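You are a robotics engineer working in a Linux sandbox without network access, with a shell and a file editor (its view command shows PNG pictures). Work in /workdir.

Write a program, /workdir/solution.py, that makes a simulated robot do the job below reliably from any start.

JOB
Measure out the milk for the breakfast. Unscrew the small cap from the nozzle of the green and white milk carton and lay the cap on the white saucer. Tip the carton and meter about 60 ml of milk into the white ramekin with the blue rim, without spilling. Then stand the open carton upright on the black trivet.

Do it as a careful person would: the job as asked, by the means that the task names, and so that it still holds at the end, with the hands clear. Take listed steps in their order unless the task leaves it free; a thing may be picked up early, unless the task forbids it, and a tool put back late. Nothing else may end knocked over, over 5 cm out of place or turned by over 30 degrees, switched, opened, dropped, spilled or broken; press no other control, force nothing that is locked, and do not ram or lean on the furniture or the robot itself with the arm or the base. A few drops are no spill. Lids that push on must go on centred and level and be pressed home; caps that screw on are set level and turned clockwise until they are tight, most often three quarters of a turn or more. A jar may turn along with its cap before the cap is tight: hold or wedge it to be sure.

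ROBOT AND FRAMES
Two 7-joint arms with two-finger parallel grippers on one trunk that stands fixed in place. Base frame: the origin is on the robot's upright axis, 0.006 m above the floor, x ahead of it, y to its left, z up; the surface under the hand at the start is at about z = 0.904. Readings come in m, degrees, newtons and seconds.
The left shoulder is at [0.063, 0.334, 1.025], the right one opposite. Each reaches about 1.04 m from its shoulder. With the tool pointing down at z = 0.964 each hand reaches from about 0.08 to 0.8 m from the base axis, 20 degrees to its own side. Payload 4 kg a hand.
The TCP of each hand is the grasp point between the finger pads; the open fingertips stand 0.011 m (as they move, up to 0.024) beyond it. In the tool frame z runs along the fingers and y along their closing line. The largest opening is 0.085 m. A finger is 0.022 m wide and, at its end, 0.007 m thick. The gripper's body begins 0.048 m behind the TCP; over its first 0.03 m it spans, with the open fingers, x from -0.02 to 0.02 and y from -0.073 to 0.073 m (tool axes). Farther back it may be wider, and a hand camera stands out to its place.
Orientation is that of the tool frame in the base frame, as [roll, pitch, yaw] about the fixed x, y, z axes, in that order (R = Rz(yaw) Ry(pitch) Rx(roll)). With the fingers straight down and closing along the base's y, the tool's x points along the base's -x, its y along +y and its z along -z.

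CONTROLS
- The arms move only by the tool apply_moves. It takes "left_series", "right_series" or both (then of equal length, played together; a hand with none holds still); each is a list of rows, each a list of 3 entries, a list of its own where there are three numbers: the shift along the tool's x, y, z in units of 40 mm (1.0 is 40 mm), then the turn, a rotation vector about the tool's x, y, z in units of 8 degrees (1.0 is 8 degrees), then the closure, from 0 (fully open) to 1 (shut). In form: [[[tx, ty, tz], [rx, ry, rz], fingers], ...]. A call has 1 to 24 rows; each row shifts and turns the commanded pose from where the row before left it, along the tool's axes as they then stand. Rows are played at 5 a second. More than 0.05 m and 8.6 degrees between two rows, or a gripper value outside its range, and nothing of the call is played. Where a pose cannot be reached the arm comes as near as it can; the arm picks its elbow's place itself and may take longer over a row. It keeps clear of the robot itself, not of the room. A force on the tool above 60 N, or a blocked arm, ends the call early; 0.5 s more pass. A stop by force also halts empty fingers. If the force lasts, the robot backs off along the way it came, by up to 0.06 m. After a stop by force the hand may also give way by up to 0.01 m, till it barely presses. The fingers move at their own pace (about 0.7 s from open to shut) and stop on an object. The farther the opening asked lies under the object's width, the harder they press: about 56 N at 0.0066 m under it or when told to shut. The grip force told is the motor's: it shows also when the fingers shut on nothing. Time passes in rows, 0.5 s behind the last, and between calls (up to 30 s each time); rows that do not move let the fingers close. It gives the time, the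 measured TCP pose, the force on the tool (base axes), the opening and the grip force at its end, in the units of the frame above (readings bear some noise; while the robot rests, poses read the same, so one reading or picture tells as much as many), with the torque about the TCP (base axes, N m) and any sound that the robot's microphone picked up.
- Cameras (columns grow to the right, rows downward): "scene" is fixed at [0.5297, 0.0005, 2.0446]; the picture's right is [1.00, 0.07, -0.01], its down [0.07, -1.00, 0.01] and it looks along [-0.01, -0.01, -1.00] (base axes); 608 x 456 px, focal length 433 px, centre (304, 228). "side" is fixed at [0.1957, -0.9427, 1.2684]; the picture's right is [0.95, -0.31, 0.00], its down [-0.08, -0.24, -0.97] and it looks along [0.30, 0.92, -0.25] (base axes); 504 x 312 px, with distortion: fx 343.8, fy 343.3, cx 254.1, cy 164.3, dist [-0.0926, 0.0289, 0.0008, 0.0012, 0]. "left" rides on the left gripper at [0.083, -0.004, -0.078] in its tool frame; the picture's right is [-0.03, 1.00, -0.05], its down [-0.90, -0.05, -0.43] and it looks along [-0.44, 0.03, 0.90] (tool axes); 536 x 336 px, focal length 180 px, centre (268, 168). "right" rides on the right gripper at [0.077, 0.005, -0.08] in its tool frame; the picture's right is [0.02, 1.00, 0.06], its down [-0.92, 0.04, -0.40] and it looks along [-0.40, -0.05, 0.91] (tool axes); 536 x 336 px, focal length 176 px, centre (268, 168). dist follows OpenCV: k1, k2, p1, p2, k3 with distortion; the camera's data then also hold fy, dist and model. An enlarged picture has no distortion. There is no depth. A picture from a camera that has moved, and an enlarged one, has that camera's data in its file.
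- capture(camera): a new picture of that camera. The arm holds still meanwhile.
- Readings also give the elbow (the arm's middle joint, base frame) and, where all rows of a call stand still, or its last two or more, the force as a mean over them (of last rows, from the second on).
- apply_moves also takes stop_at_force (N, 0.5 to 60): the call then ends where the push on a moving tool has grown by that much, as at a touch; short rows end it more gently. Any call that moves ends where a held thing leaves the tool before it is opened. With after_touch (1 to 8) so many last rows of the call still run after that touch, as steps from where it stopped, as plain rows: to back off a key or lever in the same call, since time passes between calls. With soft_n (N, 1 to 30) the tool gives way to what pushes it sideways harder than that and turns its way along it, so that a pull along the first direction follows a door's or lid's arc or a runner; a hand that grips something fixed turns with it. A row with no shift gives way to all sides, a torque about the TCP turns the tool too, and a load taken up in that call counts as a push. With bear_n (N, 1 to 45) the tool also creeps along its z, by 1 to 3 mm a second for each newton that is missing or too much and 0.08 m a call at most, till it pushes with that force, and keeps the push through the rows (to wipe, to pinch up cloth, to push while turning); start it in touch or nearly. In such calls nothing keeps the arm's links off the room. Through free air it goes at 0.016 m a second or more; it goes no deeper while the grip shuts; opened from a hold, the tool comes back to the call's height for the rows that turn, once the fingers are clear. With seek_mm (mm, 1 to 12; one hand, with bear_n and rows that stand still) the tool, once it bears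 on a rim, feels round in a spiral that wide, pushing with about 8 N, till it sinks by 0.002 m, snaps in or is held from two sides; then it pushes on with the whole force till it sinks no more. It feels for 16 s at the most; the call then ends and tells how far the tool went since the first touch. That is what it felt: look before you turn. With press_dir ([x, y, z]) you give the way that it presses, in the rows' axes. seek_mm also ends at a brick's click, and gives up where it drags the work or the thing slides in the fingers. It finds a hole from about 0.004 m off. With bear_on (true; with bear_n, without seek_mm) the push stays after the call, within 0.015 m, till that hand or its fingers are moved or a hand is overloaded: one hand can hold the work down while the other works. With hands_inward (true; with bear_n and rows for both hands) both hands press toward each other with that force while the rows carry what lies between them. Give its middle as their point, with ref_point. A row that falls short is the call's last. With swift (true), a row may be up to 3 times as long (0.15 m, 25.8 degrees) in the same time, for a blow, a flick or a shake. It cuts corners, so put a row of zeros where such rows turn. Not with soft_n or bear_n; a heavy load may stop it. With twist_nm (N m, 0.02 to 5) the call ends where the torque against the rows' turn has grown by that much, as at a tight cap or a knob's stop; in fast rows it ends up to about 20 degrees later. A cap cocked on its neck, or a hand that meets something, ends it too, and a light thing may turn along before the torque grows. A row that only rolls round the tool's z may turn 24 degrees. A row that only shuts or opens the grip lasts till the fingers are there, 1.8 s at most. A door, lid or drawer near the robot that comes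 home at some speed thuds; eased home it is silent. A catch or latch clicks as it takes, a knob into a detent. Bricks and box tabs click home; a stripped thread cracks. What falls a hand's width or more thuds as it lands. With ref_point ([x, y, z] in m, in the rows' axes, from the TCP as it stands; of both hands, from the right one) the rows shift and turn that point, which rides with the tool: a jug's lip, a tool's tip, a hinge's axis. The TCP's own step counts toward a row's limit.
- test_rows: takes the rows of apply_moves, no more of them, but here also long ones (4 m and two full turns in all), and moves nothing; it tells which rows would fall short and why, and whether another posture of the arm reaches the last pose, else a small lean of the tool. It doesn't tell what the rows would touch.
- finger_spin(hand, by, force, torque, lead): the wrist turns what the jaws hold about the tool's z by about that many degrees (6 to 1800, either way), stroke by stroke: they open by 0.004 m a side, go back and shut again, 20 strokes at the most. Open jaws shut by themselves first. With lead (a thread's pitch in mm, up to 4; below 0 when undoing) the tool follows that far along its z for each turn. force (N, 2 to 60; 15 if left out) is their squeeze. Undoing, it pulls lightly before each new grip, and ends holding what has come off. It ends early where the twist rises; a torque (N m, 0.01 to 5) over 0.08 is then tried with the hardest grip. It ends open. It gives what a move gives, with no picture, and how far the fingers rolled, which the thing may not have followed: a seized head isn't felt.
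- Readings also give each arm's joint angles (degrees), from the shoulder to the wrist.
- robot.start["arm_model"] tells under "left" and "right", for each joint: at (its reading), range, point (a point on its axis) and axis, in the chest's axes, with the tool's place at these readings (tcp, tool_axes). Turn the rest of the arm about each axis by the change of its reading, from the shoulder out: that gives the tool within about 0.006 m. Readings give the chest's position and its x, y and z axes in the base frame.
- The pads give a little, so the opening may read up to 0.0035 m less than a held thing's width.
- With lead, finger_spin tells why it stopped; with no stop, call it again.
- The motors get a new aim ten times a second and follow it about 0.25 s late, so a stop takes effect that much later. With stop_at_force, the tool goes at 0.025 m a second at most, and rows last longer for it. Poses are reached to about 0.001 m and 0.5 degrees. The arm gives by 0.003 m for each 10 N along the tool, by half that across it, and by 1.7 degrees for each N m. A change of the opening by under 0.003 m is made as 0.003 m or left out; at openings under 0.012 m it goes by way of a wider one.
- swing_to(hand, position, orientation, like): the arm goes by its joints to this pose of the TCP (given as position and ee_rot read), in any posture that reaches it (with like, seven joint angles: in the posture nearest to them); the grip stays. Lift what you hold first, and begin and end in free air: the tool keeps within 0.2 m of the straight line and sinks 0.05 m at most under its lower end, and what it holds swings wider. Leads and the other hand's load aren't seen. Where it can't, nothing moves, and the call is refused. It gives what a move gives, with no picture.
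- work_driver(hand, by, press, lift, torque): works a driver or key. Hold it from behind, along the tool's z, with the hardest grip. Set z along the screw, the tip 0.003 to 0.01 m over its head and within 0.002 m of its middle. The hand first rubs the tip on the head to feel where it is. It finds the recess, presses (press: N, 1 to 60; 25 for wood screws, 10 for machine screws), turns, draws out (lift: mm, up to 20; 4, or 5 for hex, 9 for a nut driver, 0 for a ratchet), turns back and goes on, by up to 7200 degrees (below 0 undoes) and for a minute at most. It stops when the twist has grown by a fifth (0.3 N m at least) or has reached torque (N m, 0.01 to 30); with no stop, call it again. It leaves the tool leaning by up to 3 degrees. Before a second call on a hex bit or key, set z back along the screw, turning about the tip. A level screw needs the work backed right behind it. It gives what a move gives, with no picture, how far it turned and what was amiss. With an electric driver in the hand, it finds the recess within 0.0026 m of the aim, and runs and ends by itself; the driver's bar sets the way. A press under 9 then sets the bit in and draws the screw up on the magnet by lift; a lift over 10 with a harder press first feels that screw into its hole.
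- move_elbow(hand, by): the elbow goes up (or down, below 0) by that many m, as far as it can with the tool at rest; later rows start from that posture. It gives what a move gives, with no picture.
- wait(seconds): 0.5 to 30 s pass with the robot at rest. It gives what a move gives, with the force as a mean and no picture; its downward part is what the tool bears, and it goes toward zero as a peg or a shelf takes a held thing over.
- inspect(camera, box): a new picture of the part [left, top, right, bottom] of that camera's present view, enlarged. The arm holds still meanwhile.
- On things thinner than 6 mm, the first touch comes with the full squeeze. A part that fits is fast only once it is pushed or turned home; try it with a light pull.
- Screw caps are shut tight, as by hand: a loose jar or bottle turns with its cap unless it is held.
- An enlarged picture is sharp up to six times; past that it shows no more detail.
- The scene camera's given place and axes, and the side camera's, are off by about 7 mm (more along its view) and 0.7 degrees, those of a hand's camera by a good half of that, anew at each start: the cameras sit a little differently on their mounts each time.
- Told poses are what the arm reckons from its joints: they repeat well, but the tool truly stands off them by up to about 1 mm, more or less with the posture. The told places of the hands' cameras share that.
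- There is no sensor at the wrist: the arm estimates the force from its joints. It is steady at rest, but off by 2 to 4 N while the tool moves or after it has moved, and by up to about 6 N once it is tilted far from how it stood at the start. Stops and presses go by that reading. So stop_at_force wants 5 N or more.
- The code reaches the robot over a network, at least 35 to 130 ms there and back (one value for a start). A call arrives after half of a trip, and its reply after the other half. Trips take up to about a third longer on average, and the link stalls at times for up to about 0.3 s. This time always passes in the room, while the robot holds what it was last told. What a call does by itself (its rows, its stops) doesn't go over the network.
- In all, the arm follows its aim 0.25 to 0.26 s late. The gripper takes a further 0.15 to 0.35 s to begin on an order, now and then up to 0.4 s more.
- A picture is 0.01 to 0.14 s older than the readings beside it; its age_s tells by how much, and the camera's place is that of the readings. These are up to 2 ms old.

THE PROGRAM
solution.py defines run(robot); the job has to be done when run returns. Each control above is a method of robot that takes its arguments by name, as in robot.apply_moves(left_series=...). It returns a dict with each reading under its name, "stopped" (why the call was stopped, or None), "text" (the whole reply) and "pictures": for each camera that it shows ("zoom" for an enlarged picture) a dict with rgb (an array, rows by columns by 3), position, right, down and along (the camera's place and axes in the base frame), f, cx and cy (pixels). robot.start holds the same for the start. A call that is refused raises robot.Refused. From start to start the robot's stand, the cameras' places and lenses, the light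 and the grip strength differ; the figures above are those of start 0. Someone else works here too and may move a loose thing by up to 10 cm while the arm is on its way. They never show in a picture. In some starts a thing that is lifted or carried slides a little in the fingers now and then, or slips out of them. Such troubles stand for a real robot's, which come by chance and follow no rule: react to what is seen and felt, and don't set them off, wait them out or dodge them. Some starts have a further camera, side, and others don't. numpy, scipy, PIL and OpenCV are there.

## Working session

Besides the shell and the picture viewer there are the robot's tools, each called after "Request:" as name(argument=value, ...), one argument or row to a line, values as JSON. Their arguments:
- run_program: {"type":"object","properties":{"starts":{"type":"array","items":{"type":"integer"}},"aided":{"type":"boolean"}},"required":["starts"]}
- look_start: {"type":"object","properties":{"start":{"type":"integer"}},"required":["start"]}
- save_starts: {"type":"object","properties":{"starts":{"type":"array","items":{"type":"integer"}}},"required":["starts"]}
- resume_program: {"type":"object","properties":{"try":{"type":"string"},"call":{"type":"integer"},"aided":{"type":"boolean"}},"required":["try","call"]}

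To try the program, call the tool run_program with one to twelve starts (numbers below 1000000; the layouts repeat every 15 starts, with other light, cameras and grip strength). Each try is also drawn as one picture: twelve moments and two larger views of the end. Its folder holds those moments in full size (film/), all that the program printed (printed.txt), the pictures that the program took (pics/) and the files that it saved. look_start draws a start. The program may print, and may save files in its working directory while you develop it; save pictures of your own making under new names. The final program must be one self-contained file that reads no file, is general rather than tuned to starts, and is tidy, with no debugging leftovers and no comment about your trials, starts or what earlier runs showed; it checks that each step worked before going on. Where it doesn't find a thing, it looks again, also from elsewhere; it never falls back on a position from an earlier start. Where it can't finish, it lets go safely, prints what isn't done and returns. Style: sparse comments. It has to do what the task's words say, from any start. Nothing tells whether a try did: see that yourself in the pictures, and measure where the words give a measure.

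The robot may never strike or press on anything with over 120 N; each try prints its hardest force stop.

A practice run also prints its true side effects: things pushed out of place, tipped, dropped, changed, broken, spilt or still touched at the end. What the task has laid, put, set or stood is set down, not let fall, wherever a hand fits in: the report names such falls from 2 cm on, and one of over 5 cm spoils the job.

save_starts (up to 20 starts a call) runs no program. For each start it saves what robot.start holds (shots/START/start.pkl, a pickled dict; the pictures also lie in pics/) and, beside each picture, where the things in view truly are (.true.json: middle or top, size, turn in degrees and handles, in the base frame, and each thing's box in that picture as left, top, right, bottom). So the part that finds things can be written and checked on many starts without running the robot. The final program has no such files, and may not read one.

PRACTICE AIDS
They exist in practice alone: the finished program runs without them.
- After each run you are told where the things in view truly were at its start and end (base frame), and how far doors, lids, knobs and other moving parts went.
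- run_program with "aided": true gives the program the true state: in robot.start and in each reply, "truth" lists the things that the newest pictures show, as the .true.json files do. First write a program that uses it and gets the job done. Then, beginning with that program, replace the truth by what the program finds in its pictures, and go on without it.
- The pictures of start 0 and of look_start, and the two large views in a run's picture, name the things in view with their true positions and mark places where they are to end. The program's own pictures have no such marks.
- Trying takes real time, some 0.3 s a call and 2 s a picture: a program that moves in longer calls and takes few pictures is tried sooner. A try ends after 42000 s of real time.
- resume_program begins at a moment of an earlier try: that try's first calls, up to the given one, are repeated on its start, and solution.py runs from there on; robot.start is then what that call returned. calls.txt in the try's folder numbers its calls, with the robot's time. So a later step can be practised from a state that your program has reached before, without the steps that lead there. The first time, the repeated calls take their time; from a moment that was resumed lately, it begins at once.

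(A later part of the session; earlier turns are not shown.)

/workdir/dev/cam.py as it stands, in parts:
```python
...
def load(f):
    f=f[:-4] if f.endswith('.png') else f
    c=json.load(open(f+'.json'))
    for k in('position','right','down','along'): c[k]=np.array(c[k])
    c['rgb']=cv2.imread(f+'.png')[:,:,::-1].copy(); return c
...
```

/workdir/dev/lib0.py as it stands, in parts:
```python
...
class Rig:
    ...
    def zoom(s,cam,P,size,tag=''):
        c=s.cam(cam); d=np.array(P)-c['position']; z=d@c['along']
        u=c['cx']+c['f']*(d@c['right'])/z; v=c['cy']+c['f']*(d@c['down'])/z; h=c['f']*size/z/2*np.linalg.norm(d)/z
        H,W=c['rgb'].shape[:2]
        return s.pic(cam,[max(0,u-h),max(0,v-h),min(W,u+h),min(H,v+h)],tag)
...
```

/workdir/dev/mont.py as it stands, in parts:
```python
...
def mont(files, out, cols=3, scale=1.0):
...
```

View /workdir/dev/o.png

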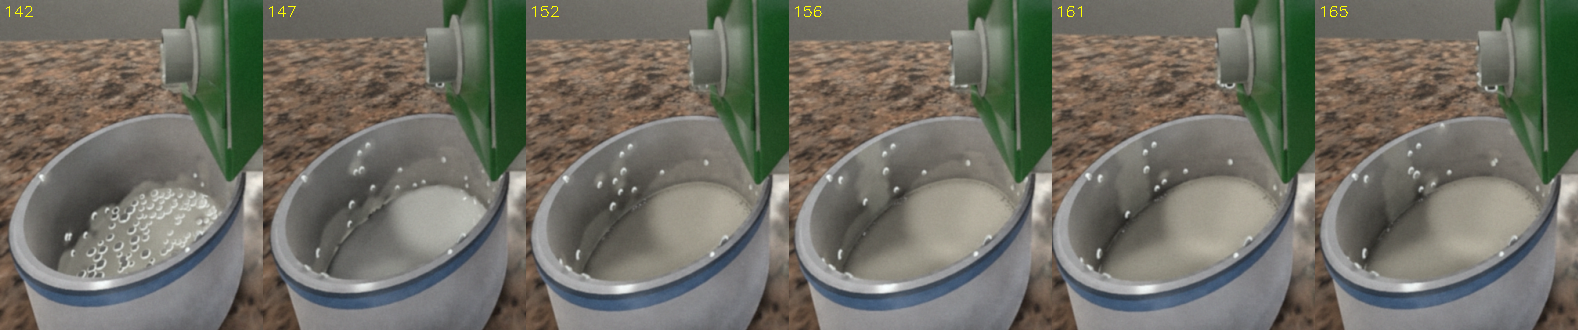

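View /workdir/dev/ends.png

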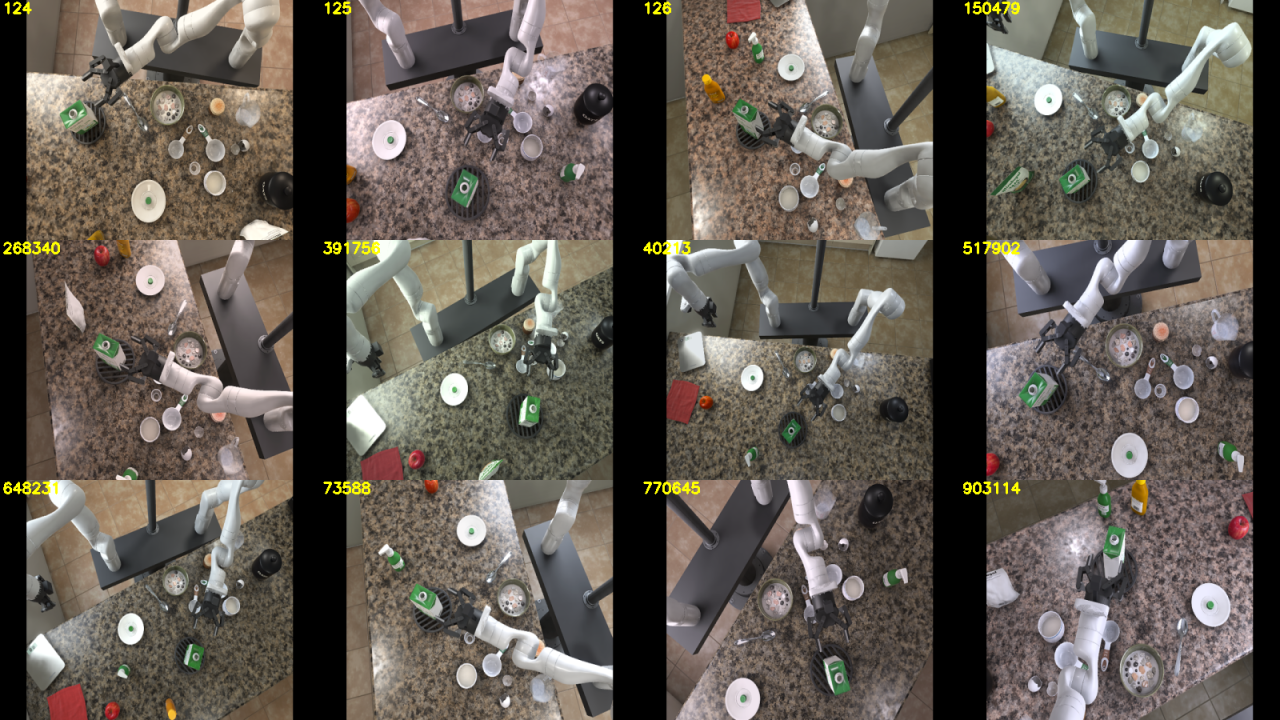

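View /workdir/dev/f.png

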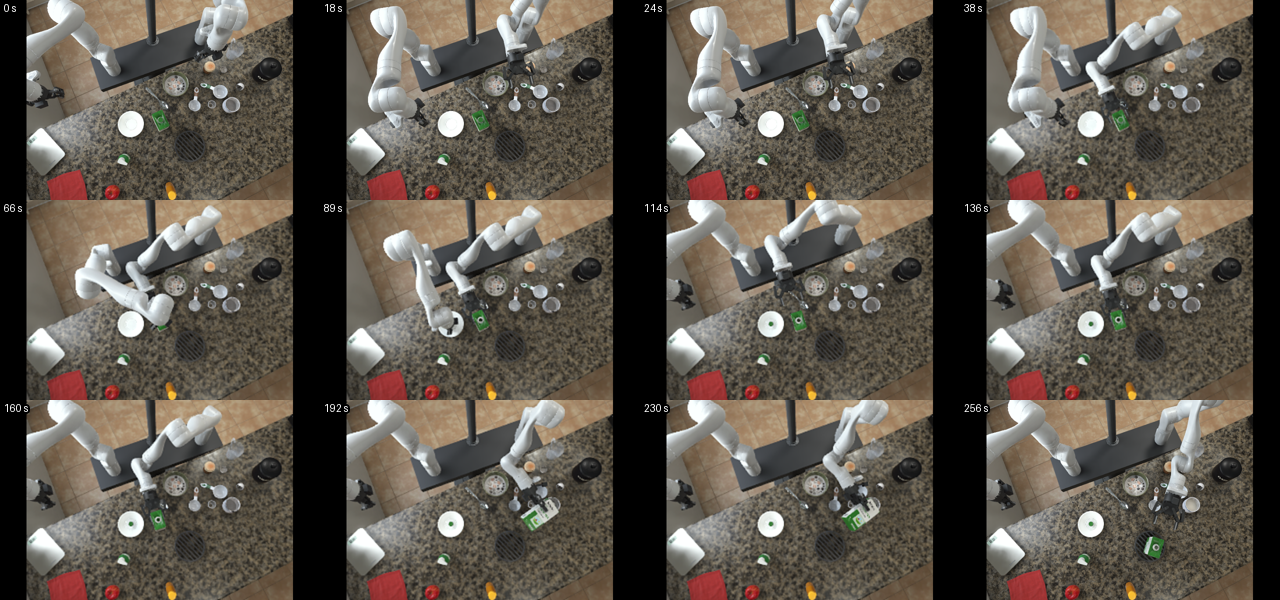

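```bash
cd /workdir && sed -n '68,128p' runs/040_start648231/calls.txt | awk '{printf "%s:%s:%s ", $1,$2,substr($4,1,3)}'; python3 - <<'EOF'
import sys,glob,json,cv2,numpy as np,collections
sys.path.insert(0,'/workdir/dev'); from mont import mont
J=[(f,json.load(open(f))) for f in sorted(glob.glob('runs/040_start648231/pics/*zoom.json'))]
fs=collections.Counter(j['f'] for f,j in J).most_common(1)[0][0]; o=[]
print()
for f,j in [x for x in J if x[1]['f']==fs][2:12]:
    im=cv2.resize(cv2.imread(f[:-4]+'png'),None,fx=.5,fy=.5,interpolation=cv2.INTER_AREA); cv2.putText(im,f[-13:-10]+' z%.3f'%j['position'][2],(3,16),0,.5,(0,255,255),1); o.append(im); print(f[-13:-10],j['position'],end='|')
mont(o,'dev/o.png',5)
EOF
```

```text
68:101.0:app 69:101.1:ins 70:102.4:app 71:102.4:ins 72:104.1:app 73:104.1:ins 74:105.4:app 75:107.5:app 76:109.2:app 77:111.2:app 78:112.9:app 79:112.9:ins 80:113.0:ins 81:114.5:app 82:114.5:ins 83:117.4:app 84:117.5:ins 85:120.9:app 86:121.0:ins 87:123.0:app 88:124.5:app 89:126.0:app 90:128.8:app 91:129.9:app 92:130.0:ins 93:130.4:ins 94:132.6:app 95:132.6:ins 96:133.9:app 97:133.9:ins 98:135.8:app 99:135.8:ins 100:137.1:app 101:139.2:app 102:140.9:app 103:142.8:app 104:144.6:app 105:144.6:ins 106:144.7:ins 107:145.8:app 108:145.8:ins 109:148.7:app 110:148.7:ins 111:152.2:app 112:152.2:ins 113:154.2:app 114:155.8:app 115:157.3:app 116:160.2:app 117:161.4:app 118:161.4:ins 119:161.8:ins 120:164.0:app 121:164.1:ins 122:166.1:app 123:166.2:ins 124:168.3:app 125:168.3:ins 126:170.6:app 127:170.6:ins 128:172.7:app 
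051 [0.44, -0.1724, 1.1062]|082 [0.4397, -0.1717, 1.1748]|084 [0.4397, -0.1718, 1.1746]|086 [0.4399, -0.1724, 1.1568]|109 [0.4382, -0.1686, 1.1061]|112 [0.438, -0.1691, 1.175]|114 [0.438, -0.1692, 1.1745]|117 [0.4386, -0.1695, 1.1487]|139 [0.4336, -0.1699, 1.1067]|142 [0.4331, -0.1699, 1.1758]|
```

View /workdir/dev/o.png

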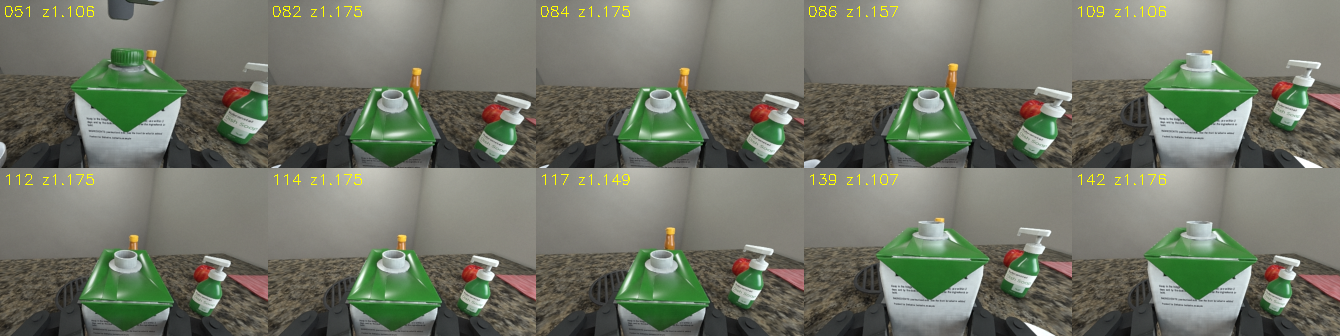

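```bash
cd /workdir && cmp solution.py runs/040_start124/solution.py && cmp solution.py runs/039_start112/solution.py && echo same; grep -n -E "open\(|pickle|print\(|^import|^from" solution.py; python3 - <<'EOF'
import glob,json,collections,numpy as np
for d in sorted(glob.glob('runs/039_*')+glob.glob('runs/040_*')):
    J=[json.load(open(f)) for f in sorted(glob.glob(d+'/pics/*zoom.json'))]
    fs=collections.Counter(j['f'] for j in J).most_common(1)[0][0]
    H=[j for j in J if j['f']==fs]; z0=H[0]['position'][2]
    s=['T' if abs(j['right'][2])>.5 else str(int(round((j['position'][2]-z0)*100))) for j in H]
    s=[a for a,b in zip(s,['']+s) if a!=b]
    C=[l.split()[-1] for l in open(d+'/calls.txt')]
    idx=[i for i,j in enumerate(J) if j['f']==fs]
    print(d[14:],' '.join(s),'| spins',C.count('finger_spin'),'captures',C.count('capture'),'longest gap',max(np.diff(idx))-1)
EOF
```

```text
same
6:import contextlib
7:import itertools
8:import warnings
10:import cv2
11:import numpy as np
12:from scipy.ndimage import correlate, grey_opening
13:from scipy.optimize import least_squares
14:from scipy.spatial.transform import Rotation
1263:        print(f"Done, with about {job.milk:.0f} ml of milk in the ramekin.")
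1268:        print(f"Stopped: {trouble}. Not done: {'; '.join(name for name, _ in job.agenda)}.")
112 0 7 T 9 5 | spins 1 captures 17 longest gap 8
113 0 7 T 7 3 | spins 1 captures 17 longest gap 8
114 0 7 5 0 7 8 T 8 9 5 | spins 1 captures 17 longest gap 8
115 0 7 T 7 3 | spins 1 captures 17 longest gap 9
116 0 7 T 8 4 | spins 1 captures 17 longest gap 9
117 0 7 T 7 3 | spins 1 captures 17 longest gap 9
118 0 7 T 7 3 | spins 1 captures 17 longest gap 8
119 0 7 T 7 3 | spins 1 captures 17 longest gap 8
120 0 7 T 7 3 | spins 1 captures 17 longest gap 9
121 0 7 T 8 4 | spins 1 captures 17 longest gap 6
122 0 7 T 8 9 10 9 6 | spins 1 captures 17 longest gap 7
123 0 7 T 7 3 | spins 1 captures 17 longest gap 7
124 0 7 T 8 9 5 | spins 1 captures 17 longest gap 8
125 0 7 T 7 3 | spins 1 captures 17 longest gap 7
126 0 7 T 7 3 | spins 1 captures 17 longest gap 7
150479 0 7 T 7 3 | spins 1 captures 17 longest gap 8
268340 0 7 T 7 3 | spins 1 captures 17 longest gap 6
391756 0 7 T 7 3 | spins 1 captures 17 longest gap 8
40213 0 7 T 7 3 | spins 1 captures 17 longest gap 8
517902 0 7 T 7 3 | spins 1 captures 17 longest gap 9
648231 0 7 5 0 7 4 0 7 T 7 3 | spins 1 captures 17 longest gap 7
73588 0 7 T 7 3 | spins 1 captures 17 longest gap 6
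770645 0 7 T 7 3 | spins 1 captures 17 longest gap 7
903114 0 7 T 7 3 | spins 1 captures 17 longest gap 8
```

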